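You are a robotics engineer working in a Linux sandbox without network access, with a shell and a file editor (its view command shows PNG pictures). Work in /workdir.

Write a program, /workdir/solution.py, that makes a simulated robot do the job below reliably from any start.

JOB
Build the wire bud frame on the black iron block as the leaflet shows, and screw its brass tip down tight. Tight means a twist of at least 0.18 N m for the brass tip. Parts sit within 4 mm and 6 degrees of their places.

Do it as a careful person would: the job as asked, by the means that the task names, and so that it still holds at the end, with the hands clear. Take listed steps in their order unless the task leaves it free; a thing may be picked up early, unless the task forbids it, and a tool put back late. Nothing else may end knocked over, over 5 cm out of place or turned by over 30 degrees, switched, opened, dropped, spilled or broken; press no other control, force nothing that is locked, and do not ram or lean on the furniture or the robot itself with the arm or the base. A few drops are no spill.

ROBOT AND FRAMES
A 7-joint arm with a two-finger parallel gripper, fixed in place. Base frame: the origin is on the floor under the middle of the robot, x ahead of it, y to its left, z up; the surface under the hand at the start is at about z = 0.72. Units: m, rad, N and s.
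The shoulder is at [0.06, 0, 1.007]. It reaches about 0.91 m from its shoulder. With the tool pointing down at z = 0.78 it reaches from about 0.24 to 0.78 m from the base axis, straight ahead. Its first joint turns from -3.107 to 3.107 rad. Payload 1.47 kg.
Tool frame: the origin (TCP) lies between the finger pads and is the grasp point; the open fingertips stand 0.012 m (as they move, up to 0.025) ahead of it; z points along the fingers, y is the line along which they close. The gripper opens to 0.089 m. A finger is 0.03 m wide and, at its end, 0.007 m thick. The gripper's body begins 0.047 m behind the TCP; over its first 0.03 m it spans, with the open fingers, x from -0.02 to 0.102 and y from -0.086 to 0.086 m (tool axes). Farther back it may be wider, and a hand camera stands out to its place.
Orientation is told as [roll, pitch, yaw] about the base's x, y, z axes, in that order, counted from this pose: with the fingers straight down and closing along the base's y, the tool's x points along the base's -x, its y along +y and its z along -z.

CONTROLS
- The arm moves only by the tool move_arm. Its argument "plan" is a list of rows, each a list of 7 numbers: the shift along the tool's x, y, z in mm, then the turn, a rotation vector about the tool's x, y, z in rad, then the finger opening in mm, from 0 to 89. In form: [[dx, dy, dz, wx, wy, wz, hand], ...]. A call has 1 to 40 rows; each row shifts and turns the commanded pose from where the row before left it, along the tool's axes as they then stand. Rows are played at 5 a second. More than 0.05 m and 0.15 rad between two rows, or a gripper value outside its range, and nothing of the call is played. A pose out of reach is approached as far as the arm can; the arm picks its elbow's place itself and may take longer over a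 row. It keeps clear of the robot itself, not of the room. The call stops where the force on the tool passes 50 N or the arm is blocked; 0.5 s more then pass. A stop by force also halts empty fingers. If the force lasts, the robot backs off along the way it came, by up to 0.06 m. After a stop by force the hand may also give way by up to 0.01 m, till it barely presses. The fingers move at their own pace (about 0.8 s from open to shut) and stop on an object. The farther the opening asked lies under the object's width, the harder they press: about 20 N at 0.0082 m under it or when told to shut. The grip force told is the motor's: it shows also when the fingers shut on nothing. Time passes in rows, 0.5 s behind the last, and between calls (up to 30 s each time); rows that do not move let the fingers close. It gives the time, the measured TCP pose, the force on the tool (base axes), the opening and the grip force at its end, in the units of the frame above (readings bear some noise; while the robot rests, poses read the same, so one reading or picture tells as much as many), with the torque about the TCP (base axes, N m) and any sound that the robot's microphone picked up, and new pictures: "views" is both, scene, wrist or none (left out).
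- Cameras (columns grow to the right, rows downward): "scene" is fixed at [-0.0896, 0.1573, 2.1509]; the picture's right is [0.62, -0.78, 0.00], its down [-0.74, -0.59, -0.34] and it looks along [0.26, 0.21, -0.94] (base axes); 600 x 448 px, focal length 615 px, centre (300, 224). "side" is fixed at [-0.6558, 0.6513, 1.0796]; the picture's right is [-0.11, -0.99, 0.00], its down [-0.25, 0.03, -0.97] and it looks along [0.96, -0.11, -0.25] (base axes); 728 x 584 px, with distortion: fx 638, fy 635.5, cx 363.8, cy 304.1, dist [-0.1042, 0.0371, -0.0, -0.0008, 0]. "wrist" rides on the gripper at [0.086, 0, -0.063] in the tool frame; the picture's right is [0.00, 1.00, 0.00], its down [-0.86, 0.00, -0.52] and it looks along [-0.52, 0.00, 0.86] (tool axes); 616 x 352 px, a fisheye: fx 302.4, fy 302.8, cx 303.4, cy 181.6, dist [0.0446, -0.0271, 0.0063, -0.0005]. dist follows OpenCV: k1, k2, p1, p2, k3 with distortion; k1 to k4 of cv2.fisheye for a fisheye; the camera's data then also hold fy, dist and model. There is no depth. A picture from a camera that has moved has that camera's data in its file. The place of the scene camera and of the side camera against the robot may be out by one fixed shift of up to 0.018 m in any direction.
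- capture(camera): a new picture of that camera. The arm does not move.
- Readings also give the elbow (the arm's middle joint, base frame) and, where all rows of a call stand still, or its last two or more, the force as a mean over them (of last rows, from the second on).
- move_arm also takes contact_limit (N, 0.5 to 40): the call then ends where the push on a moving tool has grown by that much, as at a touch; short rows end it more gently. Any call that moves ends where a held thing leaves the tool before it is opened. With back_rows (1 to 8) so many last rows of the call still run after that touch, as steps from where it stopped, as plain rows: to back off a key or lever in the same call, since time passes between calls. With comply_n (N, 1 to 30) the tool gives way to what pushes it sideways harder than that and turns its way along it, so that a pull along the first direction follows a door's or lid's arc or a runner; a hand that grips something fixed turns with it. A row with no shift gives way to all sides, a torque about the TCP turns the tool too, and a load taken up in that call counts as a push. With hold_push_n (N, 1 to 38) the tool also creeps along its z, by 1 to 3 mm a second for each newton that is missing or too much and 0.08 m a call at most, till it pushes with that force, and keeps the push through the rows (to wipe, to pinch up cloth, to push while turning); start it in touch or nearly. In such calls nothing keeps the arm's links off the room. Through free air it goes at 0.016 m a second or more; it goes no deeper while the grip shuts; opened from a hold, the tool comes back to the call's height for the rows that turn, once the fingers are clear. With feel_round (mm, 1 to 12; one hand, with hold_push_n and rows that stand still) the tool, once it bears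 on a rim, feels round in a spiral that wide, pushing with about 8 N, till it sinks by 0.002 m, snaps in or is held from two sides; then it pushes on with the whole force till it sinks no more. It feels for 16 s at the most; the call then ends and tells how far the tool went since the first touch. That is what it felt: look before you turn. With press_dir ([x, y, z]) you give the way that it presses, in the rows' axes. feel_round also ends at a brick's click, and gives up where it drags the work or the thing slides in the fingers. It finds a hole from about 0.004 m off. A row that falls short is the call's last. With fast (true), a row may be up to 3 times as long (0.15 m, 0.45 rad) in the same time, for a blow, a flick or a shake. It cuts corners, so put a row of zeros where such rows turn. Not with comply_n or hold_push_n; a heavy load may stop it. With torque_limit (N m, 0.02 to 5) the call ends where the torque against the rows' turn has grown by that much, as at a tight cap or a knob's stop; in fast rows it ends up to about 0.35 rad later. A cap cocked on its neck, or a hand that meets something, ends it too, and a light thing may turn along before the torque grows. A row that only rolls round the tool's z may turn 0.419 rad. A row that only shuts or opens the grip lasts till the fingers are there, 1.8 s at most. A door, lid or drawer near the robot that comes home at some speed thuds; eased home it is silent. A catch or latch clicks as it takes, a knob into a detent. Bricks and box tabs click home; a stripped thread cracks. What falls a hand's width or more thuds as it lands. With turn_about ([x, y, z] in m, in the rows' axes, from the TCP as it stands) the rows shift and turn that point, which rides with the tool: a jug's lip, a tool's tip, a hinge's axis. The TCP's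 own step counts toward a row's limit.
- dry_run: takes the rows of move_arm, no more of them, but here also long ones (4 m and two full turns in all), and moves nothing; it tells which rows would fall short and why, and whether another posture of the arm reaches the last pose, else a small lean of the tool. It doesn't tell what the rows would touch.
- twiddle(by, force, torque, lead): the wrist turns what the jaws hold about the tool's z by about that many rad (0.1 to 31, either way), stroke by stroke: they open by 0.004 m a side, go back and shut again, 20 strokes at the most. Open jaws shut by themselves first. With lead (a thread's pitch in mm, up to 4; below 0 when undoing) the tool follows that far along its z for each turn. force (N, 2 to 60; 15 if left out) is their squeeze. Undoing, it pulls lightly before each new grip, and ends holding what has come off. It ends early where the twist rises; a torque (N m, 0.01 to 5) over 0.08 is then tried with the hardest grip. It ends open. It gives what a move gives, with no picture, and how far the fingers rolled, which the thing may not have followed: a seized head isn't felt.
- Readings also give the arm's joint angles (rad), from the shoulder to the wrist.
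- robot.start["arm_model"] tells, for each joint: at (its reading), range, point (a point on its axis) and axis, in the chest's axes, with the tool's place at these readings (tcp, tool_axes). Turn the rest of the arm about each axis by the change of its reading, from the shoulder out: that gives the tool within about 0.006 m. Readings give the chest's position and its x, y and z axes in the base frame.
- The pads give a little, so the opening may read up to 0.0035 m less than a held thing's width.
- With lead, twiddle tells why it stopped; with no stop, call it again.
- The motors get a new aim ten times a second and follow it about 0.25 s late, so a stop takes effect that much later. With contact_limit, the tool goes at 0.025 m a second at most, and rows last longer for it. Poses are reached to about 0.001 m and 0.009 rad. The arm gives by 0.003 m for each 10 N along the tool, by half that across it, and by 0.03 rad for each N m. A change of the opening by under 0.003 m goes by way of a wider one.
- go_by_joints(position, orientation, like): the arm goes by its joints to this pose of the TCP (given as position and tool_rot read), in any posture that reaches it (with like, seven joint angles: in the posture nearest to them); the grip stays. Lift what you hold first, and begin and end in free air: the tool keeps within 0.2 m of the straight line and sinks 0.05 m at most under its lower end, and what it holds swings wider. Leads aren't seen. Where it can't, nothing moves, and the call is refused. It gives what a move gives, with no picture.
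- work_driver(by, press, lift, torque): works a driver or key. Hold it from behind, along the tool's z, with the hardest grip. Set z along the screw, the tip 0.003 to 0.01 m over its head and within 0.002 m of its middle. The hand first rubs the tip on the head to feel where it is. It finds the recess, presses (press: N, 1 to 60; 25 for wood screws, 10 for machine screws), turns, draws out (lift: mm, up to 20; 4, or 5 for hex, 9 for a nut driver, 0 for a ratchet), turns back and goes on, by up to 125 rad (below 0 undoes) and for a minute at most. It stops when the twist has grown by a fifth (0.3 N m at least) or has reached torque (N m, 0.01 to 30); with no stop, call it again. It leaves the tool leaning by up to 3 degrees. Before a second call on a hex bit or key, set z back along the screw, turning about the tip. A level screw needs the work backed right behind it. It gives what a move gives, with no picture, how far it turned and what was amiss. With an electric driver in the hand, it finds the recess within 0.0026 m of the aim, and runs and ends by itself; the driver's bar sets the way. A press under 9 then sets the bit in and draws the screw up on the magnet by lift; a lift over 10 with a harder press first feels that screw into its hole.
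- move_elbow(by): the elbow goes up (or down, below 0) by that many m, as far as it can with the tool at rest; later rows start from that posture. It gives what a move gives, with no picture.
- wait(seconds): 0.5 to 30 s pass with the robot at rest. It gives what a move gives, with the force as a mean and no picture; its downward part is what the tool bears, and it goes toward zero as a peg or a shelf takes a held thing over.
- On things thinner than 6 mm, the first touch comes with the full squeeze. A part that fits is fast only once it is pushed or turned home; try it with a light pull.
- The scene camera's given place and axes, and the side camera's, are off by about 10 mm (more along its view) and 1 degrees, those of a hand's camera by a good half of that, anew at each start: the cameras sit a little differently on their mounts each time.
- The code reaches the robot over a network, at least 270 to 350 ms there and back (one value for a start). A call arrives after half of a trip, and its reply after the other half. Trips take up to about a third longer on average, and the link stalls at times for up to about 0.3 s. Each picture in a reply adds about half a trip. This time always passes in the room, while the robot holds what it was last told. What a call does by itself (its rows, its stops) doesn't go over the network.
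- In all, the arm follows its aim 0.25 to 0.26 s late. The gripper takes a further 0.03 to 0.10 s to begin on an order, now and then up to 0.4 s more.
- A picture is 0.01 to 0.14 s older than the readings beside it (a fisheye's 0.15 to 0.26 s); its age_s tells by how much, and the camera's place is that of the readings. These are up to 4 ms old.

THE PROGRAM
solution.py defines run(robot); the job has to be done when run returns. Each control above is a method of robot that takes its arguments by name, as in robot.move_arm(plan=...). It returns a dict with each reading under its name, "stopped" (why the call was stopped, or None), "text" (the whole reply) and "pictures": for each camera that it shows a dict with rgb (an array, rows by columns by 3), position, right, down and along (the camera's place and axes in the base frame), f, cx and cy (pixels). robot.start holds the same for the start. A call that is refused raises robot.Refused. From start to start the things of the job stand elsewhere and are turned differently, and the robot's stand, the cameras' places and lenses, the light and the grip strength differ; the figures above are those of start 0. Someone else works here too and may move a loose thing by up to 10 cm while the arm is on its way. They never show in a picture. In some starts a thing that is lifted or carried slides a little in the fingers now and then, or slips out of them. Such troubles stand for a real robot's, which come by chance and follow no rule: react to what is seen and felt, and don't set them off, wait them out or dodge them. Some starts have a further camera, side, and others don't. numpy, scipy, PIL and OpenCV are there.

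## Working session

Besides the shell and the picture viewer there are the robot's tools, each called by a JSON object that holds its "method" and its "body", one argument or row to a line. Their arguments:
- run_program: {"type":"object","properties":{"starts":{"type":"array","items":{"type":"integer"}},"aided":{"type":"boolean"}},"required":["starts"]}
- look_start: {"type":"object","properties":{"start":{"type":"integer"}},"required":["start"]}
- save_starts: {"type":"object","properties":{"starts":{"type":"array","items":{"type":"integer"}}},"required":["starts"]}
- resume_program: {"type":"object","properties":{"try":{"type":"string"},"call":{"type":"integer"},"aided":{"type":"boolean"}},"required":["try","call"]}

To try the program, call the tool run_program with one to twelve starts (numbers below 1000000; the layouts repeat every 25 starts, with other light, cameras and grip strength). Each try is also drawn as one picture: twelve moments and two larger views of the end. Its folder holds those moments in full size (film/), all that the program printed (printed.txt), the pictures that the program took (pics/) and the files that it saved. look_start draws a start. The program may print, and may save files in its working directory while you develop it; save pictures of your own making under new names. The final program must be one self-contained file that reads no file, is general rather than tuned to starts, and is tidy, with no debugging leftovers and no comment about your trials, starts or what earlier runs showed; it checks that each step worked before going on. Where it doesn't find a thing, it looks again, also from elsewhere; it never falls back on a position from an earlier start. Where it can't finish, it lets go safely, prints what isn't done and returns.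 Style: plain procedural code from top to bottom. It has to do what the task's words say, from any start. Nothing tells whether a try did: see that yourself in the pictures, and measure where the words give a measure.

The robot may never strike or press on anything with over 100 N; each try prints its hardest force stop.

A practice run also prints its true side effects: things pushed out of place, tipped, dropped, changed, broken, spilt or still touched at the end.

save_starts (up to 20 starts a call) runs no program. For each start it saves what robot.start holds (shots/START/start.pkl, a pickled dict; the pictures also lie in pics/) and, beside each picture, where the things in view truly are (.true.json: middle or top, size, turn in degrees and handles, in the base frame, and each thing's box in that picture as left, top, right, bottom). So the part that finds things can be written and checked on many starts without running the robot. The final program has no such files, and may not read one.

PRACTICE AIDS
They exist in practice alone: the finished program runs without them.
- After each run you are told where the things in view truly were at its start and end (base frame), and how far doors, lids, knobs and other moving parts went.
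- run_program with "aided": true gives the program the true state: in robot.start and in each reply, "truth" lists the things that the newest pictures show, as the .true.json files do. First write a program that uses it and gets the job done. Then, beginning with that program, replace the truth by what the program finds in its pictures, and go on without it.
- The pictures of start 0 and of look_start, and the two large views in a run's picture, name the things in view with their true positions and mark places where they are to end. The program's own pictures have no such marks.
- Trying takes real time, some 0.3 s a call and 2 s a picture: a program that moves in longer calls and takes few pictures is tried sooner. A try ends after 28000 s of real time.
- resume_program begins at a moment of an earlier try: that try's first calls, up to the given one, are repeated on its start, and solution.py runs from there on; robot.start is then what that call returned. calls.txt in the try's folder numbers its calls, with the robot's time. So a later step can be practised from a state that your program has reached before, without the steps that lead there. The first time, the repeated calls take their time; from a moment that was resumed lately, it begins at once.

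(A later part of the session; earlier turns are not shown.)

```bash
cd /workdir && cat src/g_ribspot.py src/h_survey.py src/i_room.py
```

```text
# ---------------------------------------------------------------- seeing a fallen rib

def mark_wires(picture, place):
    """Adds to a picture, for eight directions, how much each pixel stands out as an unknown wire near a place."""
    tone = picture["tone"]
    scale = max(2.5, 1.0 + 0.65 * RIB.wire / pixel_size(picture, place[None]))
    pixels = np.stack(np.meshgrid(np.arange(tone.shape[1]), np.arange(tone.shape[0])), -1)
    unknown = np.ones(tone.shape[:2], np.uint8)
    for pixel in project(picture, obstacles(RIB)).round().astype(int):
        cv2.circle(unknown, tuple(pixel.tolist()), 3, 0, -1)
    sharp, wide = [], []
    for along in heading(np.arange(8) * np.pi / 8)[:, :2]:
        left, right = (look_up(picture, pixels + way * scale * along[::-1] * [-1, 1], "tone") for way in (-1, 1))
        ridge = {"ridge": np.nan_to_num(np.tanh(np.sqrt(((tone - left) * (tone - right)).sum(-1).clip(0)) / 1.5))}
        wire = np.nan_to_num(np.mean([look_up(ridge, pixels + step * along, "ridge") for step in range(-3, 4)], 0))
        sharp.append((wire - cv2.GaussianBlur(wire, (0, 0), 1.6 * scale)) * unknown)
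        spread = cv2.GaussianBlur(cv2.dilate(sharp[-1], np.ones((3, 3))), (0, 0), 0.6 * scale)
        wide.append(spread - cv2.GaussianBlur(spread, (0, 0), 2.8 * scale))
    picture.update(sharp=np.vstack(sharp), wide=np.vstack(wide), any=cv2.dilate(np.max(sharp, 0), np.ones((2, 2))))


def rib_match(pictures, centres, axes, layer="sharp"):
    """How well a rib in each of these poses follows the wires in the pictures; what is seen end-on counts for less."""
    every = 1 if layer == "sharp" else 2
    points = placed(centres, axes, RIB.points[::every])
    directions = placed(0 * centres, axes, RIB.directions[::every])
    matches = []
    for picture in pictures:
        if layer not in picture:
            mark_wires(picture, centres.mean(0))
        pixels, sights = project(picture, points), unit(points - camera(picture)[0])
        steps = project(picture, points + MM * directions) - pixels
        rows = len(picture["tone"])
        inside = (pixels[..., 1] > 0) & (pixels[..., 1] < rows - 1)
        pixels[..., 1] += rows * (np.round(np.arctan2(steps[..., 1], steps[..., 0]) * 8 / np.pi) % 8)
        wires = np.nan_to_num(look_up(picture, pixels, layer)) * inside * np.sqrt(1 - (sights * directions).sum(-1) ** 2)
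        facing = np.abs((axes[..., 1] * sights.mean(1)).sum(-1))
        matches.append(2.5 * wires.mean(1) * (0.3 + 2 * facing).clip(0, 1))
    return np.mean(matches, 0)


def wire_points(pictures, centre, half):
    """The points over the table near centre at which all pictures agree best on a wire."""
    step = 2.5 * MM
    floor = patch(at_height(centre, table_height()), 0.0, span(half, step), span(half, step))
    cells = floor[:, :, None] + np.arange(0.0, 0.26, step)[:, None] * UP
    views = [np.nan_to_num(sample(picture, cells.reshape(len(cells), -1, 3), "any")) for picture in pictures]
    wires = np.sqrt(np.clip(views, 0, None)).mean(0).reshape(cells.shape[:3]) ** 2
    wires *= cells[..., 2] > ground(floor, -step)[..., None] - step
    wires *= (ground(floor) < table_height() + 0.04)[..., None] | (cells[..., 2] > ground(floor, step)[..., None] + step)
    peaks = np.argwhere(wires == ndimage.maximum_filter(wires, 3))
    return cells[tuple(peaks[np.argsort(-wires[tuple(peaks.T)])[:1500]].T)]


def frames_along(lines, asides):
    across = unit(np.cross(lines, asides))
    return np.stack([unit(lines), across, np.cross(unit(lines), across)], -1)


def rib_guesses(points, count=300000):
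    """Many poses of a rib that pass through two of the points, those that pass near the most others first."""
    random = np.random.default_rng(0)
    pairs = cKDTree(points).query_pairs(0.17, output_type="ndarray")
    pairs = pairs[np.linalg.norm(points[pairs[:, 0]] - points[pairs[:, 1]], axis=1) > 0.08]
    first, second = points[random.permuted(pairs[random.integers(len(pairs), size=count)], axis=1).T]
    own = RIB.points[np.argwhere(RIB.points[:, None, 2] < RIB.points[:, 2])]
    own = own[np.argsort(np.linalg.norm(own[:, 1] - own[:, 0], axis=1))]
    lengths = np.linalg.norm(second - first, axis=1) + random.normal(0, MM, count)
    low, high = own[np.searchsorted(np.linalg.norm(own[:, 1] - own[:, 0], axis=1), lengths)].swapaxes(0, 1)
    asides = np.where(random.random((count, 1)) < 0.5, UP, 0.0) * random.choice([-6, 6], (count, 1))
    axes = (frames_along(second - first, asides + random.normal(size=(count, 3)))
            @ frames_along(high - low, np.eye(3)[1]).swapaxes(1, 2))
    centres = first - (axes @ low[..., None])[..., 0]
    step, corner = 2.5 * MM, points.min(0) - 0.02
    empty = np.ones(((points.max(0) + 0.02 - corner) / step).astype(int), bool)
    empty[tuple(((points - corner) / step).round().astype(int).T)] = False
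    nearness = np.exp(-(ndimage.distance_transform_edt(empty) / 2.2) ** 2)
    index = ((placed(centres, axes, RIB.points[::4]) - corner) / step + 0.5).astype(int).clip(0, np.array(empty.shape) - 1)
    order = np.argsort(-nearness[index[..., 0], index[..., 1], index[..., 2]].mean(1))
    return centres[order], axes[order]


def rough_rib(pictures, pose):
    return best_pose(lambda *poses: rib_match(pictures, *poses, "wide"), pose, [0.005] * 3, [0.05, 0.05, 0.2], pose, 6)


def fit_rib(pictures, pose):
    return fit_part(pictures, RIB, pose, [0.002] * 3, [0.02, 0.02, 0.08])


def spot_rib(pictures, centre, half):
    """The match and the pose of a rib that lies or leans near centre, other than the standing ones."""
    for picture in pictures:
        mark_wires(picture, centre)
    centres, axes = (column[:15000] for column in rib_guesses(wire_points(pictures, centre, half)))
    guesses = []
    for index in np.argsort(-rib_match(pictures, centres, axes, "wide"))[:1000]:
        if len(guesses) < 20 and all(np.linalg.norm(centres[index] - other[0])
                                     + 0.02 * np.linalg.norm(axes[index] - other[1]) > 0.02 for other in guesses):
            guesses.append((centres[index], axes[index]))
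    rough = sorted((rough_rib(pictures, pose) for pose in guesses), key=lambda fit: -fit[0])
    note('rough', np.array([fit[0] for fit in rough[:8]]) * 100)
    return best_of(fit_rib(pictures, pose) for _, pose in rough[:3])

# ---------------------------------------------------------------- finding the work

def find_block():
    """Looks along the table until the block shows."""
    start = bearing(S.pose[0])
    for attempt, way in enumerate((0.6 * start, 0.0, 0.6, -0.6, 1.2, -1.2, 0.3, -0.3, 0.9, -0.9)):
        target = at_height(SHOULDER + 0.56 * heading(way), 0.75)
        pose = viewpoint(target, 0.44, way, 0.5, 1.08)
        if attempt == 0:
            go_by_joints(*pose)
        picture = look_from(pose)
        score, block, yaw = spot_block(picture, target, 0.45)
        if score > 0.1:
            picture = look_from(viewpoint(block, 0.42, bearing(block), 0.35, 1.05))
            score, S.block, S.yaw = spot_block(picture, block, 0.15)
            if score > 0.15:
                return picture
    raise Unfinished("the iron block was not found")


def block_views(twist):
    """Poses all round the block, two of them leaning, from which the camera's mount can be told."""
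    way = bearing(S.block)
    poses = []
    for yaw, slant, lean in ((2.3, 0.3, 0), (1.1, 0.55, 0.4), (0, 0.1, 0), (-1.1, 0.55, -0.4), (-2.3, 0.3, 0)):
        place, axes = viewpoint(S.block, 0.36 + 0.1 * abs(lean), way + yaw + twist, slant, 1.02)
        swing = turn(heading(way) * lean)
        poses.append((S.block + swing @ (place - S.block), swing @ axes))
    return poses


def find_board(picture, side):
    """Finds one parts board roughly, and gives a picture taken from above it."""
    score, centre, yaw = spot_board(picture, side)
    if score < 0.3:
        centre, yaw = S.block + side * 0.28 * heading(bearing(S.block) + np.pi / 2), bearing(S.block)
    for distance in (0.38, 0.44, 0.40, 0.48, 0.38):
        picture = look_from(viewpoint(centre, distance, yaw, 0.3, 1.02))
        score, found, turned = spot_board(picture, side)
        if score > 0.5 and np.linalg.norm(found - centre) < 0.04:
            return picture
        if score > 0.2:
            centre, yaw = found, turned
    raise Unfinished("a parts board was not found")


def measure_board(side, picture=None):
    """Notes the place of a parts board and of its holders, from a picture of it or from new ones."""
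    centre, yaw = spot_board(picture, side)[1:] if picture else S.boards[side]
    for twist in (0.0, 0.2, -0.2, 0.5):
        picture = picture or look_from(viewpoint(centre, 0.38, yaw + twist, 0.3, clear_height()))
        found, turned, agreeing = fit_board(picture, *spot_board(picture, side)[1:])
        note('board', side, found * 1000, np.degrees(turned), agreeing)
        if agreeing >= 60:
            S.boards[side] = found, turned
            for holder in S.holders:
                if holder.side == side:
                    holder.foot, holder.yaw = on_board(side, *holder.spot), turned
            return
        picture = None
    raise Unfinished("a parts board could not be measured")


def survey():
    """Finds the block, the two boards and the leaflet, and how the hand's camera sits on its mount."""
    move(at_height(S.pose[0], max(S.pose[0][2], 1.13)))
    first = find_block()
    left = find_board(first, 1)
    pictures = [first, left] + [look_from(pose) for pose in block_views(0.0)]
    right = find_board(first, -1)
    pictures.append(right)
    for twist in (0.4, -0.4, None):
        count, scatter = fit_mount(pictures)
        note('mount', count, scatter, S.mount * 1000, S.block * 1000, np.degrees(S.yaw))
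        if count >= 30 and scatter < 0.4:
            break
        if twist is None:
            raise Unfinished("the block's slots could not be measured")
        pictures = [look_from(pose) for pose in block_views(twist)]
    ways = sorted(S.yaw + np.arange(8) * np.pi / 4, key=lambda way: wrap(way - bearing(S.block)))
    S.slots = [SimpleNamespace(foot=S.block + SLOT_MIDDLE * heading(way) - SLOT_DEPTH * UP, yaw=way, depth=SLOT_DEPTH,
                               filled=False) for pair in zip(ways[4:], ways[3::-1]) for way in pair]
    S.holders = [SimpleNamespace(side=side, spot=spot, depth=HOLDER_HEIGHT - BOARD_HEIGHT, filled=True)
                 for spot in HOLDERS for side in (1, -1)]
    measure_board(1, left)
    measure_board(-1, right)
    S.poses = {ring.name: at_home(ring) for ring in RINGS}
    score, S.leaflet = spot_leaflet(pictures)
    note('leaflet', score, S.leaflet[0] * 1000, np.degrees(S.leaflet[1]))
    if score < 0.3:
        S.leaflet = (on_table(0.115, 0.05), table_yaw())


def at_home(ring):
    height = BOARD_HEIGHT if ring is BAND else RAIL_HEIGHT
    return at_height(on_board(*ring.home), table_height() + height + ring.half), np.eye(3)


def on_board(side, outward, inward):
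    """The point of a board that lies so far from its middle, away from the robot and toward the block."""
    centre, yaw = S.boards[side]
    return centre + outward * heading(yaw) - side * inward * heading(yaw + np.pi / 2)



# ---------------------------------------------------------------- what is in the way

def table_yaw():
    return (S.boards[1][1] + S.boards[-1][1]) / 2


def on_table(outward, leftward):
    """The point of the table that lies so far from the block, away from the robot and to the left."""
    return at_height(S.block + outward * heading(table_yaw()) + leftward * heading(table_yaw() + np.pi / 2),
                     table_height())


def ground(points, margin=0.0):
    """The height of the table, the boards, the block or the leaflet within margin of each point."""
    heights = BLOCK_HEIGHT * (np.linalg.norm((points - S.block)[..., :2], axis=-1) < BLOCK_RADIUS + margin)
    for side, (centre, yaw) in S.boards.items():
        outward, inward = (points - centre) @ heading(yaw), (points - centre) @ heading(yaw - side * np.pi / 2)
        boxes = ([((0, 0), BOARD_HALF, BOARD_HEIGHT)] + [(*rail, RAIL_HEIGHT) for rail in RAILS[side]]
                 + [(holder, HOLDER_HALF, HOLDER_HEIGHT) for holder in HOLDERS])
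        for middle, half, height in boxes:
            beyond = np.maximum(np.abs(outward - middle[0]) - half[0], np.abs(inward - middle[1]) - half[1])
            heights = np.maximum(heights, height * (beyond < margin))
    edge, yaw = S.leaflet
    behind, aside = (points - edge) @ heading(yaw) + margin, (points - edge) @ heading(yaw + np.pi / 2)
    under = (np.abs(aside) < LEAFLET_HALF + margin) & (behind < LEAFLET_DEPTH + 2 * margin)
    return table_height() + np.maximum(heights, under * np.minimum(behind * LEAFLET_SLOPE, LEAFLET_HEIGHT))


def standing(stand):
    """The pose of a rib that stands upright in a slot or a holder."""
    axes = turn(UP * stand.yaw)
    return stand.foot - axes @ RIB_FOOT, axes


def obstacles(but, stands=None):
    """Points on the rod, on the standing ribs and on all parts but one."""
    rod = S.block + np.linspace(0, ROD_HEIGHT, 30)[:, None, None] * UP + circle(0.004, 0.0, 3)
    ribs = [placed(*standing(stand), RIB.points) for stand in (S.slots + S.holders if stands is None else stands)
            if stand.filled]
    parts = [placed(*S.poses[part.name], part.points) for part in PARTS if part is not but and part.name in S.poses]
    return np.vstack([*rod, *ribs, *parts])


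def fingertip(opening):
    """How far the fingers' ends stand ahead of the TCP; they swing on links 55 mm long."""
    return (55 * np.sqrt(1 - ((opening - 18) / 110) ** 2) - 30.5) * MM


def hand_boxes(openings):
    """For each opening, boxes round one half of the hand: four on the finger, knuckle, body, camera, wrist."""
    side, end = openings / 2, fingertip(openings) / MM
    boxes = [(-15, side, end - 17, 15, side + 7, end), (-15, side, end - 42, 15, side + 13, end - 17),
             (-15, side, end - 58, 15, side + 20, end - 42), (-15, side, -47, 15, side + 34, end - 58),
             (-13, 0, -90, 13, np.maximum(52, side + 42), -47), (-22, 0, -90, 22, 40, -47),
             (22, 0, -100, 110, 20, -54), (-45, 0, -290, 45, 50, -90)]
    return np.stack([np.stack(np.broadcast_arrays(side, *box)[1:], -1) for box in boxes], 1) * MM


def box_points(boxes):
    """Points on each of the hand's boxes and on its mirror image."""
    parts = np.stack(np.meshgrid(np.linspace(0, 1, 5), (0, 1), (0, 1)), -1).reshape(-1, 3)
    points = boxes[..., None, :3] * (1 - parts) + boxes[..., None, 3:] * parts
    return np.concatenate([points, points * [1, -1, 1]], -2)


def crowding(room, wanted):
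    """The cost of having less room than is wanted; from BLOCKED on there is none."""
    return 3 * (1 - room / wanted).clip(0, 1) ** 2 + (room < 0) * (BLOCKED - 2000 * room)


def cost_of_points(points, places, axes, openings):
    """For each tool pose, the cost of the hand's and the forearm's nearness to some points."""
    local = (points - places[:, None]) @ axes
    local[..., 1] = np.abs(local[..., 1])
    costs = np.zeros(len(places))
    for box, wanted in zip(hand_boxes(openings).swapaxes(0, 1), HAND_ROOM):
        beyond = np.maximum(box[:, None, :3] - local, local - box[:, None, 3:])
        room = np.maximum(np.maximum(beyond[..., 0], beyond[..., 1]), beyond[..., 2]).min(1)
        costs += crowding(room - 1.5 * MM, wanted)
    return costs + crowding(cKDTree(points).query(forearm(places, axes))[0].min(1) - FOREARM_RADIUS, 0.02)


def cost_of_ground(places, axes, openings):
    """For each tool pose, the cost of the hand's and the forearm's nearness to the ground."""
    costs = np.zeros(len(places))
    for box, wanted in zip(box_points(hand_boxes(openings)).swapaxes(0, 1), HAND_ROOM):
        points = placed(places, axes, box)
        room = [(points[..., 2] - ground(points, margin)).min(1) for margin in (0.2 * wanted, wanted)]
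        costs += crowding(np.minimum(room[0], room[1].clip(0.3 * wanted)), wanted)
    arm = forearm(places, axes)
    return costs + crowding((arm[..., 2] - ground(arm, 0.04)).min(1) - FOREARM_RADIUS, 0.02)


def forearm(places, axes):
    """Points along the forearm for each tool pose, with the elbow up."""
    arm = places - SHOULDER
    across = unit(arm - axes[..., 2] * (arm * axes[..., 2]).sum(-1, keepdims=True))
    wrist = arm - 0.247 * axes[..., 2] - 0.076 * across
    reach = np.linalg.norm(wrist, axis=-1, keepdims=True)
    rise = np.arccos(np.clip((reach ** 2 + 0.351 ** 2 - 0.298 ** 2) / (2 * 0.351 * reach), -1, 1))
    upward = unit(UP - wrist * wrist[:, 2:] / reach ** 2)
    toward_elbow = np.sin(rise) * upward - np.cos(rise) * wrist / reach
    return SHOULDER + wrist[:, None] + np.linspace(0, 0.3, 7)[:, None] * toward_elbow[:, None]


def cost_of_posture(places, axes):
    """For each tool pose, the cost of a stretched arm, a twisted wrist and a long turn to get there."""
    costs = crowding(0.647 - stretch(places, axes), 0.012)
    for index, pose in enumerate(zip(places, axes)):
        lean, roll = lean_and_roll(*pose)
        inward = lean @ heading(bearing(pose[0]) + np.pi / 2)
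        costs[index] += (0.3 * abs(roll) + 5 * max(0.0, abs(roll) - 2.4) + 30 * max(0.0, inward - 0.5)
                         + 0.5 * np.linalg.norm(turn_of(S.pose[1].T @ pose[1])))
    return costs


def hindrance(places, axes, opening, points, heights=(0.03, 0.07, 0.14)):
    """For each tool pose, the cost of coming down to it from these heights, past the ground and the points."""
    points = points[np.linalg.norm(level(places.mean(0)) - points * [1, 1, 0], axis=1) < 0.5]
    stages = [(places, axes)]
    for height in heights:
        stages.append(map(np.array, zip(*(within_reach(*pose, 0.645) for pose in zip(places + height * UP, axes)))))
    openings = np.broadcast_to(opening, len(places))
    costs = [cost_of_ground(*stage, openings) + cost_of_points(points, *stage, openings) for stage in map(tuple, stages)]
    return np.max(costs, 0) + cost_of_posture(places, axes)


def cheapest(costs, further):
    """The lowest total cost among some choices, and its index; further gives the rest of the cost for some indices."""
    best, order = (np.inf, 0), np.argsort(costs)
    for batch in np.split(order, np.arange(60, len(order), 60))[:25]:
        if costs[batch[0]] >= best[0]:
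            break
        totals = costs[batch] + further(batch)
        best = min(best, (totals.min(), batch[totals.argmin()]))
    return best
```

```bash
cd /workdir && cat src/j_grip.py 
```

```text
# ---------------------------------------------------------------- finding a part

def fit_on_level(pictures, part, pose, tilt, height):
    """The best fit of a round part that rests on level ground, with its axis so tilted and its middle so high."""
    axes = axes_about(np.cos(tilt) * UP + np.sin(tilt) * unit(level(pose[1][:, 2])))
    under = pose[0] + circle((part.radius - 0.002) * np.cos(tilt), 0.0, 72)
    centre = at_height(pose[0], ground(under).max() + height)
    return fit_part(pictures, part, (centre, axes), [0.002, 0.002, 0.0003], [0.0, 0.0, 0.06 * tilt],
                    (centre, np.eye(3)), rounds=8)


def refit(pictures, part, pose):
    """Refines the pose of a part; a round one counts as resting on level ground if that fits about as well."""
    if part is RIB:
        return fit_resting(pictures, RIB, pose, [0.001] * 3, [0.015, 0.015, 0.05])[1]
    tilt = min(0.12, 0.003 / part.radius)
    free = fit_resting(pictures, part, pose, [0.002] * 3, [tilt, tilt, 0.0])
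    rests = TIP_ON_ITS_SIDE if part is TIP and free[1][1][2, 2] < 0.5 else [(0.0, part.half)]
    flat = best_of(fit_on_level(pictures, part, free[1], *rest) for rest in rests)
    note('refit', part.name, free[0], flat[0], 'tilt', np.degrees(angle_between(free[1][1][:, 2], UP)), (free[1][0] - flat[1][0]) * 1000)
    return flat[1] if flat[0] > 0.95 * free[0] else free[1]


def two_views(target, part, distance=0.33):
    """Takes two pictures of a place from well apart, along lines of sight that little stands in."""
    yaws = span(2.4, 0.4)
    poses = [viewpoint(target, distance, bearing(target) + yaw, 0.5, clear_height()) for yaw in yaws]
    sights = np.array([unit(place + axes @ CAMERA_AT - target) for place, axes in poses])
    offsets = obstacles(part) - target
    along = offsets @ sights.T
    aside = np.sqrt(np.abs((offsets ** 2).sum(1, keepdims=True) - along ** 2))
    costs = 0.1 * ((aside < 0.03) & (along > 0.03)).sum(0) + 0.2 * np.abs(yaws)
    pairs = costs[:, None] + costs + 10 * (0.85 - np.arccos((sights @ sights.T).clip(-1, 1))).clip(0)
    pair = sorted(np.unravel_index(pairs.argmin(), pairs.shape), key=lambda index: -np.trace(S.pose[1].T @ poses[index][1]))
    return [look_from(poses[index]) for index in pair]


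def confirm(part, place, half):
    """Looks closely for a part near a place, and notes its pose. Gives the pictures, or None if it is not there."""
    S.tag = 'stereo'
    pictures = two_views(place, part)
    score, pose = spot_round_part(pictures, part, place, half)
    note('stereo', part.name, score, place * 1000, pose and pose[0] * 1000, pose and pose[1][:, 2])
    if score < part.match:
        return None
    S.poses[part.name] = refit(pictures, part, pose)
    return pictures


def on_frame(part):
    """Looks for a part on the frame, and notes its pose. Gives the pictures, or None if it is not there."""
    seat = S.block + part.seat * UP
    S.tag = 'check'
    pictures = [look_from(viewpoint(seat, 0.26, bearing(seat) + yaw, 0.55, S.block[2] + 0.30)) for yaw in (0.9, -0.9)]
    tilt = 0.02 if part is SMALL_HOOP else min(0.06, 0.004 / part.radius)
    fits = [fit_part(pictures, part, (seat, np.eye(3)), [0.002, 0.002, 0.004], [tilt, tilt, 0.0])]
    if fits[0][0] < 0.95 * part.match:
        fits += [fit_part(pictures, part, (seat + 0.015 * UP, axes_about(unit(UP + 0.25 * aside))), [0.005] * 3,
                          [0.1, 0.1, 0.0]) for aside in circle(1.0, 0.0, 6)[1:]]
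    score, pose = best_of(fits)
    note('onframe', part.name, score, (pose[0] - seat) * 1000, np.degrees(angle_between(pose[1][:, 2], UP)))
    if score < (0.83 if pose is fits[0][1] else 1.0) * part.match:
        return None
    S.poses[part.name] = pose
    return pictures


def find_part(part):
    """Looks for a part where it was last seen, then all along the table, and notes its pose. Gives the pictures."""
    rise()
    S.opening = 10.0
    last = S.poses.pop(part.name, (None,))[0]
    places, pictures = [(on_table(outward, leftward), yaw) for outward, leftward, yaw in TABLE_SWEEP], None
    if last is not None:
        if np.linalg.norm(level(last - S.block)) < BLOCK_RADIUS:
            pictures = on_frame(part)
        last = at_height(last, table_height() + 0.02)
        pictures = pictures or confirm(part, last, part.radius + 0.11)
        places = [(last, 0.0)] + sorted(places, key=lambda place: np.linalg.norm(place[0] - last))
    for place, yaw in places * 2:
        if pictures:
            return pictures
        S.tag = 'search'
        picture = look_from(viewpoint(place, 0.38, bearing(place) + yaw, 0.45, clear_height()))
        score, pose = spot_round_part([picture], part, place, 0.33)
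        note('search', part.name, score, pose and pose[0] * 1000)
        if score > 0.9 * part.match:
            pictures = confirm(part, pose[0], part.radius + 0.05)
    raise Unfinished(f"the {part.name} was not found")


# ---------------------------------------------------------------- choosing a grip

def pinched(part):
    """Whether a part is too wide to span, and is taken by its rim."""
    return part is BAND or part is LARGE_HOOP


def open_for(width):
    return min(89.0, width + 22.0)


def can_stand(lean):
    """Whether the hand clears the table when it stands up a part that it holds with this lean."""
    return -0.55 < lean < 1.25


def grip_choices(part, centre, axis):
    """Ways to take a round part: the point between the pads, square tool axes, a lean from these, and its cost."""
    first = unit(np.cross(axis, UP if axis[2] < 0.999 else heading(table_yaw())))
    for angle in np.arange(36) * np.pi / 18:
        closing = turn(axis * angle) @ first
        square = np.stack([np.cross(closing, -axis), closing, -axis], 1)
        if not pinched(part):
            for lean in span(3.1, 0.1):
                off = abs(lean - (0.5 if part is SMALL_HOOP else 0.0))
                yield centre, square, lean, 5 * off + (off > 0.05) * (6 if part is TIP else 1) + 8 * (not can_stand(lean))
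            continue
        for side in (-1, 1):
            for outward in (0.0,) if part is BAND else (0.0, 0.1):
                awkward = 8 * (0.1 - outward) + side * closing @ heading(bearing(centre))
                for lean in span(0.6, 0.2):
                    yield (centre + side * part.radius * closing, square @ turn([side * outward, 0, 0]), lean,
                           1 + awkward + 6 * abs(lean))


def lowest_gap(places, axes, width):
    """For each tool pose, the least room under the fingertips while they shut from open to this width."""
    tips = box_points(hand_boxes(np.array([width, (width + open_for(width)) / 2, open_for(width)])))[:, 0]
    tips = placed(places, axes, tips.reshape(-1, 3))
    return (tips[..., 2] - ground(tips, 0.003)).min(1)


def cost_of_hold(lines, places, axes, width):
    """For each tool pose, the cost of pads that cover little of the line of points that they are to bear on."""
    local = (lines - places[:, None]) @ axes
    within = np.minimum(fingertip(width) - local[..., 2], 0.013 - np.abs(local[..., 0]))
    hold = (within / 0.005).clip(0, 1).mean(1)
    return 12 * (1 - hold) ** 2 + BLOCKED * (hold < 0.15) + 20 * np.abs(local[..., 0].mean(1))


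def best_grip(part, choices, width, others):
    """The cost and the tool pose of the best of some grips on a part, with the hand clear of the other points."""
    choices = [(*choice, shift) for choice in choices for shift in span(0.015, 0.005)
               if (choice[1] @ [np.sin(choice[2]), 0, np.cos(choice[2])])[2] < -0.45]
    if not choices:
        return np.inf, None
    points, squares, leans, costs, shifts = (np.array(column) for column in zip(*choices))
    axes = squares @ turn(leans[:, None] * [0, 1, 0])
    corners = points - part.reach * squares[..., 2] + shifts[:, None] * squares[..., 0]
    places = corners + np.where(leans < 0, -0.015, 0.015)[:, None] * axes[..., 0] - fingertip(width) * axes[..., 2]
    lines = points[:, None] - np.linspace(*part.side, 5)[:, None] * squares[:, None, :, 2]
    under = lowest_gap(places, axes, width)
    clear, touching = (places + (room - under).clip(0)[:, None] * UP for room in (2.5 * MM, 0.3 * MM))
    holds = np.array([cost_of_hold(lines, clear, axes, width), cost_of_hold(lines, touching, axes, width) + 2])
    places = np.where(holds.argmin(0)[:, None], touching, clear)
    costs += holds.min(0) + BLOCKED * (stretch(places, axes) > 0.647)
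    for place, tool in S.missed:
        costs += 12 * (np.linalg.norm(places - place, axis=1) < 0.015) * (np.abs(axes[..., 1] @ tool[:, 1]) > 0.97)
    cost, best = cheapest(costs, lambda some: hindrance(places[some], axes[some], open_for(width), others))
    note('plan', part.name, width, 'cost', cost, costs[best], 'gap', lowest_gap(places[best:best + 1], axes[best:best + 1], width) * 1000, 'lean', leans[best], np.linalg.norm(lean_and_roll(places[best], axes[best])[0]), 'roll', lean_and_roll(places[best], axes[best])[1])
    return cost, (places[best], axes[best])


def plan_grip(part):
    centre, axes = S.poses[part.name]
    return best_grip(part, grip_choices(part, centre, axes[:, 2]), part.width, obstacles(part))


# ---------------------------------------------------------------- picking a part up

def hover(pose, height):
    """Goes to a height over a pose, from above unless the tool is nearly there, and takes a picture."""
    place, axes = within_reach(pose[0] + height * UP, pose[1], 0.645)
    if np.linalg.norm(level(place - S.pose[0])) > 0.03 or np.linalg.norm(turn_of(S.pose[1].T @ axes)) > 0.3:
        rise()
        play(arc(S.pose, within_reach(at_height(place, max(place[2], clear_height() + 0.02)), pose[1])))
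        elbow_up()
    play(carry(np.zeros(3), [place], pose[1], limit=0.645), still=3, views="wrist")
    return wrist_picture()


def approach(part, pictures, plan):
    """Comes down over a part, looking on the way. Gives the tool pose of the grip, or None if the part has gone."""
    cost, grip = plan()
    for height in (0.13, 0.05, 0.05, 0.05):
        if cost >= BLOCKED:
            raise Unfinished(f"the {part.name} lies where the hand cannot take it")
        S.tag = 'hover'
        pictures = pictures + [hover(grip, height)]
        centre, axes = S.poses[part.name] = refit(pictures, part, S.poses[part.name])
        newest = match(pictures[-1:], part, centre[None], axes[None])[0]
        note('hover', part.name, newest, centre * 1000, axes[:, 2])
        if newest < 0.55 * part.match:
            return None
        before, (cost, grip) = grip, plan()
        if height < 0.1 and np.linalg.norm(turn_of(before[1].T @ grip[1])) < 0.2 and cost < BLOCKED:
            return grip
    hover(grip, 0.05)
    return grip


def close_on(grip, width):
    """Goes down to a grip, feeling for the ground where that is near, and shuts the fingers. True if they hold."""
    place, axes = grip
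    shallow = lowest_gap(place[None], axes[None], width)[0] < 2 * MM
    push = dict(hold_push_n=2.0) if shallow else {}
    S.tag = 'reach'
    play(carry(np.zeros(3), [place + 0.035 * UP], axes, limit=0.645))
    play(carry(np.zeros(3), [place + 0.002 * shallow * UP], axes, limit=0.648), contact_limit=4.0)
    if shallow and np.linalg.norm(reading()[0] - place) < 0.005:
        fingers(S.opening, 5, **push)
        note('touch', (reading()[0] - place) * 1000, np.array(S.reply['wrist_force']))
    if np.linalg.norm(reading()[0] - place) < 0.005:
        S.tag = 'shut'
        fingers(max(0.0, width - 12), 4, views="wrist", **push)
        note('shut', gap(), np.array(S.reply['wrist_force']), (reading()[0] - place) * 1000)
        if abs(gap() - width) < 3.5:
            S.missed = []
            return True
        fingers(open_for(width))
    note('MISSED', (reading()[0] - place) * 1000, S.reply['stopped'])
    S.missed.append(grip)
    return False


def pick(part):
    """Finds a round part and grips it; gives its pose in the tool's axes."""
    for _ in range(6):
        pictures = find_part(part)
        S.opening = open_for(part.width)
        grip = approach(part, pictures, lambda: plan_grip(part))
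        if grip and close_on(grip, part.width):
            centre, axes = S.poses.pop(part.name)
            middle, axis = in_tool(centre), reading()[1].T @ axes[:, 2]
            if not pinched(part):
                middle[1], axis[1] = 0.0, 0.0
            return middle, axes_about(unit(axis))
    raise Unfinished(f"the {part.name} could not be gripped")


# ---------------------------------------------------------------- holding a part

class Lost(Exception):
    """The part has left the fingers."""


def check_grip(part):
    if abs(gap() - part.width) > 3.5:
        raise Lost


def pinch_point(part, held):
    """The point of a held ring that lies between the pads."""
    return min(placed(*held, circle(part.radius, max(part.wires), 360)),
               key=lambda point: np.linalg.norm(point - [0.0, 0.0, 0.015]))


def see_held(part, held):
    """Checks that the part is still in the fingers, and measures in the newest picture how it sits there now."""
    check_grip(part)
    if part is TIP:
        return held
    place, axes = reading()
    pivot, shifts, tilts, swings = np.array([0.0, 0.0, 0.015]), [0.003, 0.0003, 0.003], [0.005, 0.07, 0.0], []
    if pinched(part):
        pivot, shifts, tilts = pinch_point(part, held), [0.004, 0.001, 0.003], [0.06, 0.04, 0.0]
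        swings = [(np.sign(held[0][1]) * angle, 0, 0) for angle in np.arange(0.2, 1.5, 0.2)]
    elif part is SMALL_HOOP:
        tilts, swings = [0.0] * 3, [(0, angle, 0) for angle in span(0.9, 0.15)]

    def fit(swing):
        centre, turned = swung(held, pivot, swing)
        return fit_part([picture], part, (place + axes @ centre, axes @ turned), shifts, tilts,
                        (place + axes @ pivot, axes))

    picture = wrist_picture()
    fits = [fit(np.zeros(3))]
    if fits[0][0] < 0.8 * part.match:
        fits += [(score - 0.06, pose) for score, pose in map(fit, swings)]
    score, (centre, turned) = best_of(fits)
    note('held', part.name, score, fits[0][0], 'moved', (in_tool(centre) - held[0]) * 1000, np.degrees(np.cross(held[1][:, 2], axes.T @ turned[:, 2])), gap())
    return (in_tool(centre), axes.T @ turned) if score > 0.3 else held


def levelled(held, yaw):
    """Tool axes that hold a part's axis upright, with the fingers closing along yaw."""
    axis = held[1][:, 2]
    closing = unit(np.array([0.0, 1.0, 0.0]) - axis[1] * axis)
    return turn(UP * yaw) @ np.stack([closing, np.cross(axis, closing), axis])


def lift(part, held, toward):
    """Lifts the held part and carries it toward a place, short of the frame. Gives how it then sits in the fingers."""
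    middle, start = held[0], where(held[0])
    away = level((start if np.linalg.norm(level(toward - S.block)) < 0.1 else toward) - S.block)
    stop = at_height(S.block + unit(away) * min(np.linalg.norm(away), 0.21), clear_height() + 0.007)
    S.tag = 'carry'
    poses = line(S.pose, holding(middle, start + 0.03 * UP, S.pose[1], 0.645), 0.01)
    poses += carry(middle, [at_height(start, stop[2])], S.pose[1], poses[-1], 0.645)
    poses += arc(poses[-1], holding(middle, stop, S.pose[1]))
    play(poses, still=3, views="wrist")
    return see_held(part, held)


def bring(part, held, place, axes):
    """Carries the lifted part over everything and lowers it to a place. Gives how it then sits in the fingers."""
    S.tag = 'bring'
    poses = arc(S.pose, holding(held[0], at_height(place, max(place[2], clear_height() + 0.007)), axes))
    play(poses + carry(held[0], [place], axes, poses[-1], 0.645), still=3, views="wrist")
    return see_held(part, held)


def let_go(part, held):
    """Opens the fingers, draws them up and away, and notes where the part was left."""
    S.tag = 'release'
    S.poses[part.name], S.last_grip = (where(held[0]), reading()[1] @ held[1]), S.pose
    fingers(min(89.0, part.width + 12), 3)
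    move(S.pose[0] + 0.03 * unit(UP - S.pose[1][:, 2]), step=0.015)
    rise()
```

```bash
cd /workdir && cat src/k_steps.py; cat dev/dbg.py dev/lib.py dev/w7.py dev/xb.py dev/x13.py
```

```text
# ---------------------------------------------------------------- putting a part down to take it anew

def plan_setting(part, held, places, attitudes, heights=(0.03, 0.07, 0.14)):
    """The cheapest way to hold a part at one of the places with one of the tool's axes: cost, place and axes."""
    spots, axes = (np.array(column) for column in zip(*((place, axes) for place in places for axes in attitudes)))
    others = obstacles(part)
    crowded = [crowding(np.linalg.norm((others - place)[:, :2], axis=1).min() - part.radius, 0.03)
               + 20 * ramp(stretch(place + 0.01 * UP, TOOL_DOWN), 0.62, 0.66) if len(places) > 1 else 0.0
               for place in places]
    pointing = (axes @ held[1][:, 2] * heading(bearing(S.block))).sum(1)
    costs = np.repeat(crowded, len(attitudes)) + 3 * (1 + pointing)
    cost, best = cheapest(costs, lambda some: hindrance(spots[some] - axes[some] @ held[0], axes[some],
                                                        min(89.0, part.width + 12), others, heights))
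    note('setting', part.name, cost, spots[best] * 1000, 'roll', lean_and_roll(spots[best], axes[best])[1])
    return cost, spots[best], axes[best]


def all_round(axes, count=24):
    return [turn(UP * 2 * np.pi * step / count) @ axes for step in range(count)]


def put_back_ring(ring, held):
    """Lays a ring on its own place on the board. One that hangs askew is set down on its low edge and hinged flat."""
    pivot, way = np.array([0.0, 0.0, 0.015]), np.array([0.0, 1.0, 0.0])
    if pinched(ring):
        pivot, way = pinch_point(ring, held), np.array([1.0, 0.0, 0.0])
    droop = np.arctan2(np.cross(UP, held[1][:, 2]) @ way, -held[1][2, 2])
    flat = swung(held, pivot, way * droop)
    _, home, axes = plan_setting(ring, flat, [at_home(ring)[0]], all_round(levelled(flat, table_yaw()), 4))
    low = max(placed(*held, ring.points), key=lambda point: point[2])
    hinge = home + axes @ turn(way * droop) @ (low - held[0])
    slope = np.clip(droop, -0.7, 0.7)
    first = axes @ turn(way * (droop - slope))
    bring(ring, held, hinge + first @ (held[0] - low) + 0.02 * UP, first)
    S.tag = 'hinge'
    touch_down(0.04)
    note('hinge', droop, (where(low) - hinge) * 1000)
    start = where(pivot)
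    steps = []
    for share in np.linspace(0, 1, 10):
        grip, _ = swung((start, axes), hinge, axes @ way * slope * share)
        tool = axes @ turn(way * (droop - slope) * (1 - share))
        steps.append((grip - tool @ pivot + 0.001 * UP, tool))
    play(steps, contact_limit=15.0)
    note('hinged', S.reply['stopped'], (where(flat[0]) - home) * 1000)
    let_go(ring, flat)


def put_down(part, held):
    """Puts the cup or the tip on a free part of a board: standing if the grip allows, else on its side."""
    lean = np.arctan2(held[1][0, 2], -held[1][2, 2])
    attitude, height = levelled(held, 0.0), part.half
    if not can_stand(lean):
        attitude, height = upright(0.0) @ turn([0, lean - np.sign(lean) * np.pi / 2, 0]), part.radius
    _, spot, axes = plan_setting(part, held, [on_board(*spot) + height * UP for spot in FREE_SPOTS], all_round(attitude))
    held = bring(part, held, spot + 0.015 * UP, axes)
    S.tag = 'putdown'
    move(S.pose[0] - (where(held[0])[2] - spot[2] + 0.006) * UP, contact_limit=2.0)
    note('putdown', lean, (where(held[0]) - spot) * 1000)
    let_go(part, held)


# ---------------------------------------------------------------- band, hoops, cup and tip

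def seat_of(part):
    return S.block + part.seat * UP


def centre_ring(ring):
    """Takes a ring that sits to one side again where it was let go, and shifts it to the frame's middle."""
    place, axes = S.last_grip
    S.opening = ring.width + 12
    hover(S.last_grip, 0.05)
    S.tag = 'centre'
    play(carry(np.zeros(3), [place], axes, limit=0.645), contact_limit=4.0)
    middle = in_tool(S.poses[ring.name][0])
    if not S.reply["stopped"]:
        fingers(0.0, 3)
        aim(middle, S.block)
    note('centred', gap(), (where(middle) - seat_of(ring)) * 1000, np.array(S.reply['wrist_force']))
    let_go(ring, (middle, axes.T))


def seated(part):
    """Looks at the frame and tells whether a part sits in its place; a wide ring is centred first."""
    for attempt in range(3):
        if not on_frame(part):
            return False
        centre, axes = S.poses[part.name]
        miss = centre - seat_of(part)
        if np.linalg.norm(miss) > 0.006 or abs(axes[2, 2]) < np.cos(0.07 + 0.001 / part.radius):
            return False
        if not pinched(part) or np.linalg.norm(level(miss)) < 2.5 * MM or attempt == 2:
            return np.linalg.norm(level(miss)) < 0.004
        centre_ring(part)


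def lower_ring(ring, held, yaw):
    """Lowers a ring over the frame onto its prongs and lets it go. False if it does not go down."""
    seat = seat_of(ring)
    for _ in range(3):
        top = S.pose
        S.tag = 'lower'
        play(carry(held[0], [at_height(seat, where(held[0])[2]), seat + 0.07 * UP], levelled(held, yaw)), still=2)
        aim(held[0], seat)
        move(S.pose[0] + (seat[2] - 0.001 - where(held[0])[2]) * UP, contact_limit=2.5, views="wrist")
        note('lowered', ring.name, (where(held[0]) - seat) * 1000, S.reply['stopped'] is not None, gap())
        check_grip(ring)
        if where(held[0])[2] < seat[2] + 0.012:
            let_go(ring, held)
            return True
        play(carry(np.zeros(3), [at_height(S.pose[0], top[0][2])], S.pose[1]), still=3, views="wrist")
        held = see_held(ring, held)
    return False


def touch_stud(part, held, offset):
    """Lowers a part onto the stud, aiming so far off its axis. Gives how high over its seat the part stops."""
    seat = seat_of(part)
    S.tag = 'stud'
    aim(held[0], seat + offset)
    miss = where(held[0]) - seat
    move(S.pose[0] + (seat[2] - 0.004 - where(held[0])[2]) * UP, step=0.002, contact_limit=3.0)
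    note('stud', part.name, offset[:2] * 1000, miss[:2] * 1000, where(held[0])[2] * 1000, gap())
    check_grip(part)
    return where(held[0])[2] - seat[2]


def feel_tip(held, yaw):
    """Sets the tip's rim on the stud's end, to learn whether it has slid in the fingers. Gives how it is held."""
    sag = touch_stud(TIP, held, 0.005 * heading(yaw)) - (ROD_HEIGHT + TIP.half - TIP.seat)
    move(S.pose[0] + 0.003 * UP, still=2, views="wrist")
    place, axes = reading()
    middle = held[0] + [0.0, 0.0, sag]
    if sag > 1.5 * MM:
        score, pose = fit_part([wrist_picture()], TIP, (where(middle), np.eye(3)), [0.002, 0.0, 0.0], [0.0] * 3,
                               (place, axes), rounds=4)
        middle = in_tool(pose[0]) if score > 0.4 else middle
    note('feel', sag * 1000, (middle - held[0]) * 1000)
    return middle, held[1]


def onto_stud(part, held, yaw):
    """Feels for the stud with the cup or the tip; the tip's thread is started. Gives how it then is held, or None."""
    rim = S.block + (ROD_HEIGHT + part.half) * UP
    play(carry(held[0], [rim + 0.012 * UP], levelled(held, yaw), limit=0.64), still=2)
    if part is TIP:
        held = feel_tip(held, yaw)
    for attempt, (across, along) in enumerate(STUD_PROBES):
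        height = touch_stud(part, held, (across * heading(yaw) + along * heading(yaw + np.pi / 2)) * MM)
        if height < (0.007 if part is CUP else 0.009) and (part is CUP or start_thread()):
            return held
        move(S.pose[0] + 0.004 * UP, still=2, views="wrist")
        if attempt % 4 == 3:
            held = see_held(part, held)
            play(carry(held[0], [rim + 0.008 * UP], levelled(held, yaw), limit=0.64), still=2)
    return None


def start_thread():
    """Turns the tip on the stud by most of a turn, under a light push. True if it then resists a pull."""
    S.tag = 'start'
    stroke = 0.14 * np.arange(1, 33)[:, None] * UP
    play([swung(S.pose, S.block, -step) for step in stroke], hold_push_n=4.0)
    S.pose = low = reading()
    check_grip(TIP)
    caught = not move(low[0] + 0.009 * UP, step=MM, contact_limit=4.0)
    note('start', low[0] * 1000, caught, (reading()[0] - low[0]) * 1000)
    if caught:
        move(low[0] + 0.5 * MM * UP)
    else:
        play([swung(S.pose, S.block, step) for step in stroke], still=2)
    return caught


def screw_down():
    """Takes the started tip squarely and turns it until it is tight."""
    fingers(TIP.width + 14)
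    play(arc(S.pose, (at_height(S.block, S.pose[0][2]), upright(bearing(S.block)))), still=2)
    aim(np.zeros(3), S.block)
    for _ in range(4):
        S.tag = 'screw'
        S.reply = S.robot.twiddle(by=20.0, force=15.0, torque=TWIST, lead=THREAD_PITCH)
        S.pose, S.opening = reading(), gap()
        note('twiddle', S.reply['text'].splitlines()[-3:], S.pose[0] * 1000)
        if "rose to the torque" in S.reply["text"]:
            return
        if "on nothing" in S.reply["text"]:
            break
    raise Unfinished("the brass tip does not tighten")


def fit_on_frame(part, held):
    """Sets the lifted part in its place. False, with the part still held, if that cannot be done with this grip."""
    seat = seat_of(part)
    yaws = [bearing(seat) - np.pi / 2 + 2.2] if part is TIP else S.yaw + (np.arange(8) + 0.5) * np.pi / 4
    cost, _, axes = plan_setting(part, held, [seat + 0.008 * UP], [levelled(held, yaw) for yaw in yaws], (0.03,))
    lean = angle_between(held[1][:, 2], -UP)
    if lean > 0.05 if part is TIP else lean > 0.85 or (cost >= BLOCKED and part is not BAND):
        return False
    yaw = angle_of(axes[:, 1])
    held = bring(part, held, S.block + (ROD_HEIGHT + 0.012 + max(part.half, 0.016 * (part in RINGS))) * UP, axes)
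    if part in RINGS:
        return angle_between(held[1][:, 2], -UP) < 0.95 and lower_ring(part, held, yaw)
    held = onto_stud(part, held, yaw)
    if held is None:
        return False
    if part is TIP:
        screw_down()
    let_go(part, held)
    return True


def set_part(part):
    """Takes a ring, the cup or the tip to its place on the frame, trying anew where it is lost or badly held."""
    for _ in range(12):
        held = pick(part)
        try:
            held = lift(part, held, S.block)
            if not fit_on_frame(part, held):
                rise()
                (put_back_ring if part in RINGS else put_down)(part, held)
            elif part is CUP or seated(part):
                S.poses[part.name] = seat_of(part), np.eye(3)
                return
            elif part is TIP:
                break
        except Lost:
            note('LOST', part.name, S.reply['text'].splitlines()[-1][:60], S.reply['position'])
            let_go(part, held)
    raise Unfinished(f"the {part.name} is not in its place")

import pickle as _pk
class Rec:
    def __init__(s, robot):
        s.r = robot; s.start = robot.start; s.Refused = robot.Refused; s.log = []; s.notes = []
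    def __getattr__(s, n):
        f = getattr(s.r, n)
        def g(**kw):
            r = f(**kw); d = dict(r); d['call'] = (n, kw); d['tag'] = getattr(S, 'tag', None)
            import sys
            fr = sys._getframe(1); st = []
            while fr and fr.f_code.co_name != 'run' and len(st) < 8:
                st.append(fr.f_code.co_name); fr = fr.f_back
            d['stack'] = st
            d['state'] = {k: _cp.deepcopy(v) for k, v in vars(S).items() if k not in ('robot', 'reply')}
            s.log.append(d); return r
        return g
import copy as _cp
def note(*a):
    S.robot.notes.append(f"[{len(S.robot.log)}|{S.reply['time_s']:.0f}] " + ' '.join(np.array2string(x, precision=2, suppress_small=True) if isinstance(x, np.ndarray) else f'{x:.3f}' if isinstance(x, float) else str(x) for x in a))
_run = run
def run(robot):
    R = Rec(robot)
    try:
        _run(R)
    except Exception:
        import traceback; t = traceback.format_exc(); R.notes.append(t); print(t[-400:])
    _pk.dump(R.log, open('log.pkl', 'wb')); open('notes.txt', 'w').write('\n'.join(R.notes) + '\n')
import sys,time,glob,pickle;sys.path.insert(0,'/workdir/dev')
from d9 import *
for f in sorted(glob.glob('/workdir/src/*.py')):exec(compile(open(f).read(),f,'exec'))
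np.set_printoptions(precision=2,suppress=True,linewidth=200)
def load(n,s): return pickle.load(open(f'/workdir/runs/{n:03d}_start{s}/log.pkl','rb'))
def rd(r): S.reply=r; return reading()
def tru(r,name,near=None):
    T=[t for t in (r.get('truth') or []) if t['name']==name]
    if near is not None:T.sort(key=lambda t:np.linalg.norm(np.array(t['centre'][:2])-near[:2]))
    return T[0] if T else None
def bgr(p): return np.ascontiguousarray(p['rgb'][...,::-1])
def note(*a): pass
def pic(r): S.reply=r; return wrist_picture()
shape_parts()
exec(open('dev/lib.py').read())
from scipy.optimize import linprog
wires=[np.insert(np.array(w)*MM,1,0.0,axis=1)+RIB_FOOT for w in RIB_WIRES+[[(-15,24),(-15,0),(15,0),(15,24),(-15,24)]]]
FINE=along_wires(wires,MM)[0]
def settled(pose):
    pts=placed(*pose,FINE); com=pose[0]+pose[1]@(RIB_FOOT+[.012,0,.085])
    A=np.c_[np.ones(len(pts)),(pts-com)[:,:2]]
    z,a,b=linprog([1,0,0],A_ub=-A,b_ub=-(ground(pts)+.0013),bounds=(None,None)).x
    n=unit(np.array([-a,-b,1.0])); n*=np.sign(n@pose[1][:,1])
    return swung((pose[0]+(z-com[2])*UP,pose[1]),at_height(com,z),np.cross(pose[1][:,1],n))
for s in map(int,sys.argv[2:]):
    L=load(int(sys.argv[1]),s)
    for i,r in enumerate(L):
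        if r['tag']=='shut' and r['pictures'] and 'rib' in r['state']['poses']:
            nxt=[q for q in L[i:i+12] if 'feel_into' in q['stack'] and q['pictures']]
            vars(S).update(r['state']); pose=S.poses['rib']; p2=settled(pose); place,axes=rd(r)
            P=[pic(q) for q in L[i-7:i] if q['tag'] in('hover','ribstereo') and q['pictures']]
            sc=rib_match(P,pose[0][None],pose[1][None])[0]
            sc2,p3=fit_part(P,RIB,p2,[.001,0,.001],[0,.01,0])
            print(s,i,'settle: d %.1f'%((p2[0]-pose[0])@pose[1][:,1]*1000),'rot',np.degrees(turn_of(pose[1].T@p2[1])),'%.2f %.2f'%(sc,sc2),end=' ')
            if nxt and nxt[0].get('truth'):
                q=nxt[0]; pl,ax=rd(q); t=min([t for t in q['truth'] if t['name']=='wire rib'],key=lambda t:np.linalg.norm(np.array(t['centre'])-pl))
                for p in (pose,p3):
                    R=ax@axes.T@p[1]; c=pl+ax@axes.T@(p[0]+p[1]@[0,0,.007]-place)
                    print('| dyaw %.1f'%np.degrees(wrap(angle_of(R[:,0])-np.radians(t['yaw']))),'lean',np.degrees(R[2,:2]),'dc',(c-t['centre'])@R*1000,end=' ')
                print('true tilt',t['tilt'],end='')
            print()

def T(name):
    return next((t for t in S.reply.get('truth') or [] if t['name']==name),None)
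def tn(tag,*names):
    S.tag=tag
    note(tag,np.array(S.reply['position'])*1000,'gap',gap(),'F',np.array(S.reply['wrist_force']),S.reply['stopped'],*[(np.round((np.array(T(n)["centre"])-at_height(S.block,0))*1000,1).tolist(),T(n)['tilt']) if T(n) else None for n in names])
def begin(robot):
    S.robot, S.reply, S.opening, S.mount, S.poses = robot, robot.start, 89.0, np.zeros(6), {}
    S.pose = reading(); S.boards, S.missed = {}, []
    shape_parts(); survey()

def find_small_parts():
    for part in (CUP, TIP):
        if part.name not in S.poses:
            find_part(part)
_carry_rib=carry_rib
X=SimpleNamespace(n=0)
def carry_rib(foot, stand):
    if sum(t.filled for t in S.slots+S.holders)<8: return _carry_rib(foot,stand)
    X.n+=1
    if X.n not in X.drops: return _carry_rib(foot,stand)
    beside = stand.foot + stand.depth * UP + 0.025 * heading(stand.yaw)
    high = S.block[2] + RIB_HEIGHT + 0.011
    S.tag = 'lift'
    poses = line(S.pose, (S.pose[0] + 0.024 * UP, S.pose[1]), 0.008)
    poses += carry(foot, [at_height(where(foot), high)], S.pose[1], poses[-1])
    poses += arc(poses[-1], holding(foot, at_height(beside, high), upright(stand.yaw)))
    poses += carry(foot, [beside + 0.040 * UP], upright(stand.yaw), poses[-1], 0.64)
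    poses = [step for pair in zip([S.pose, *poses], poses) for step in line(*pair, 0.0495, 0.149)]
    k=int(X.rng.integers(5,min(22,len(poses)-3)))
    trail=[S.pose]+poses[:k+2]
    plan = [[*(a[1].T @ (b[0] - a[0]) / MM), *turn_of(a[1].T @ b[1]), 0.0 if i<k else 10.0] for i,(a, b) in enumerate(zip(trail, trail[1:]))]
    S.reply=S.robot.move_arm(plan=np.array(plan,float).tolist(),views='none'); S.pose=reading(); S.opening=10.0
    play([],3,views='wrist')
    note('DROP',X.n,k,len(poses))
    raise Lost
def run(robot):
    X.rng=np.random.default_rng(int(robot.start['pictures']['wrist']['rgb'].sum()))
    first=int(X.rng.integers(1,5)); X.drops={first,first+int(X.rng.integers(1,4))}
    try:
        begin(robot); set_ribs(); print('done')
    except Unfinished as t:
        note('UNFINISHED',t); print(t)
```

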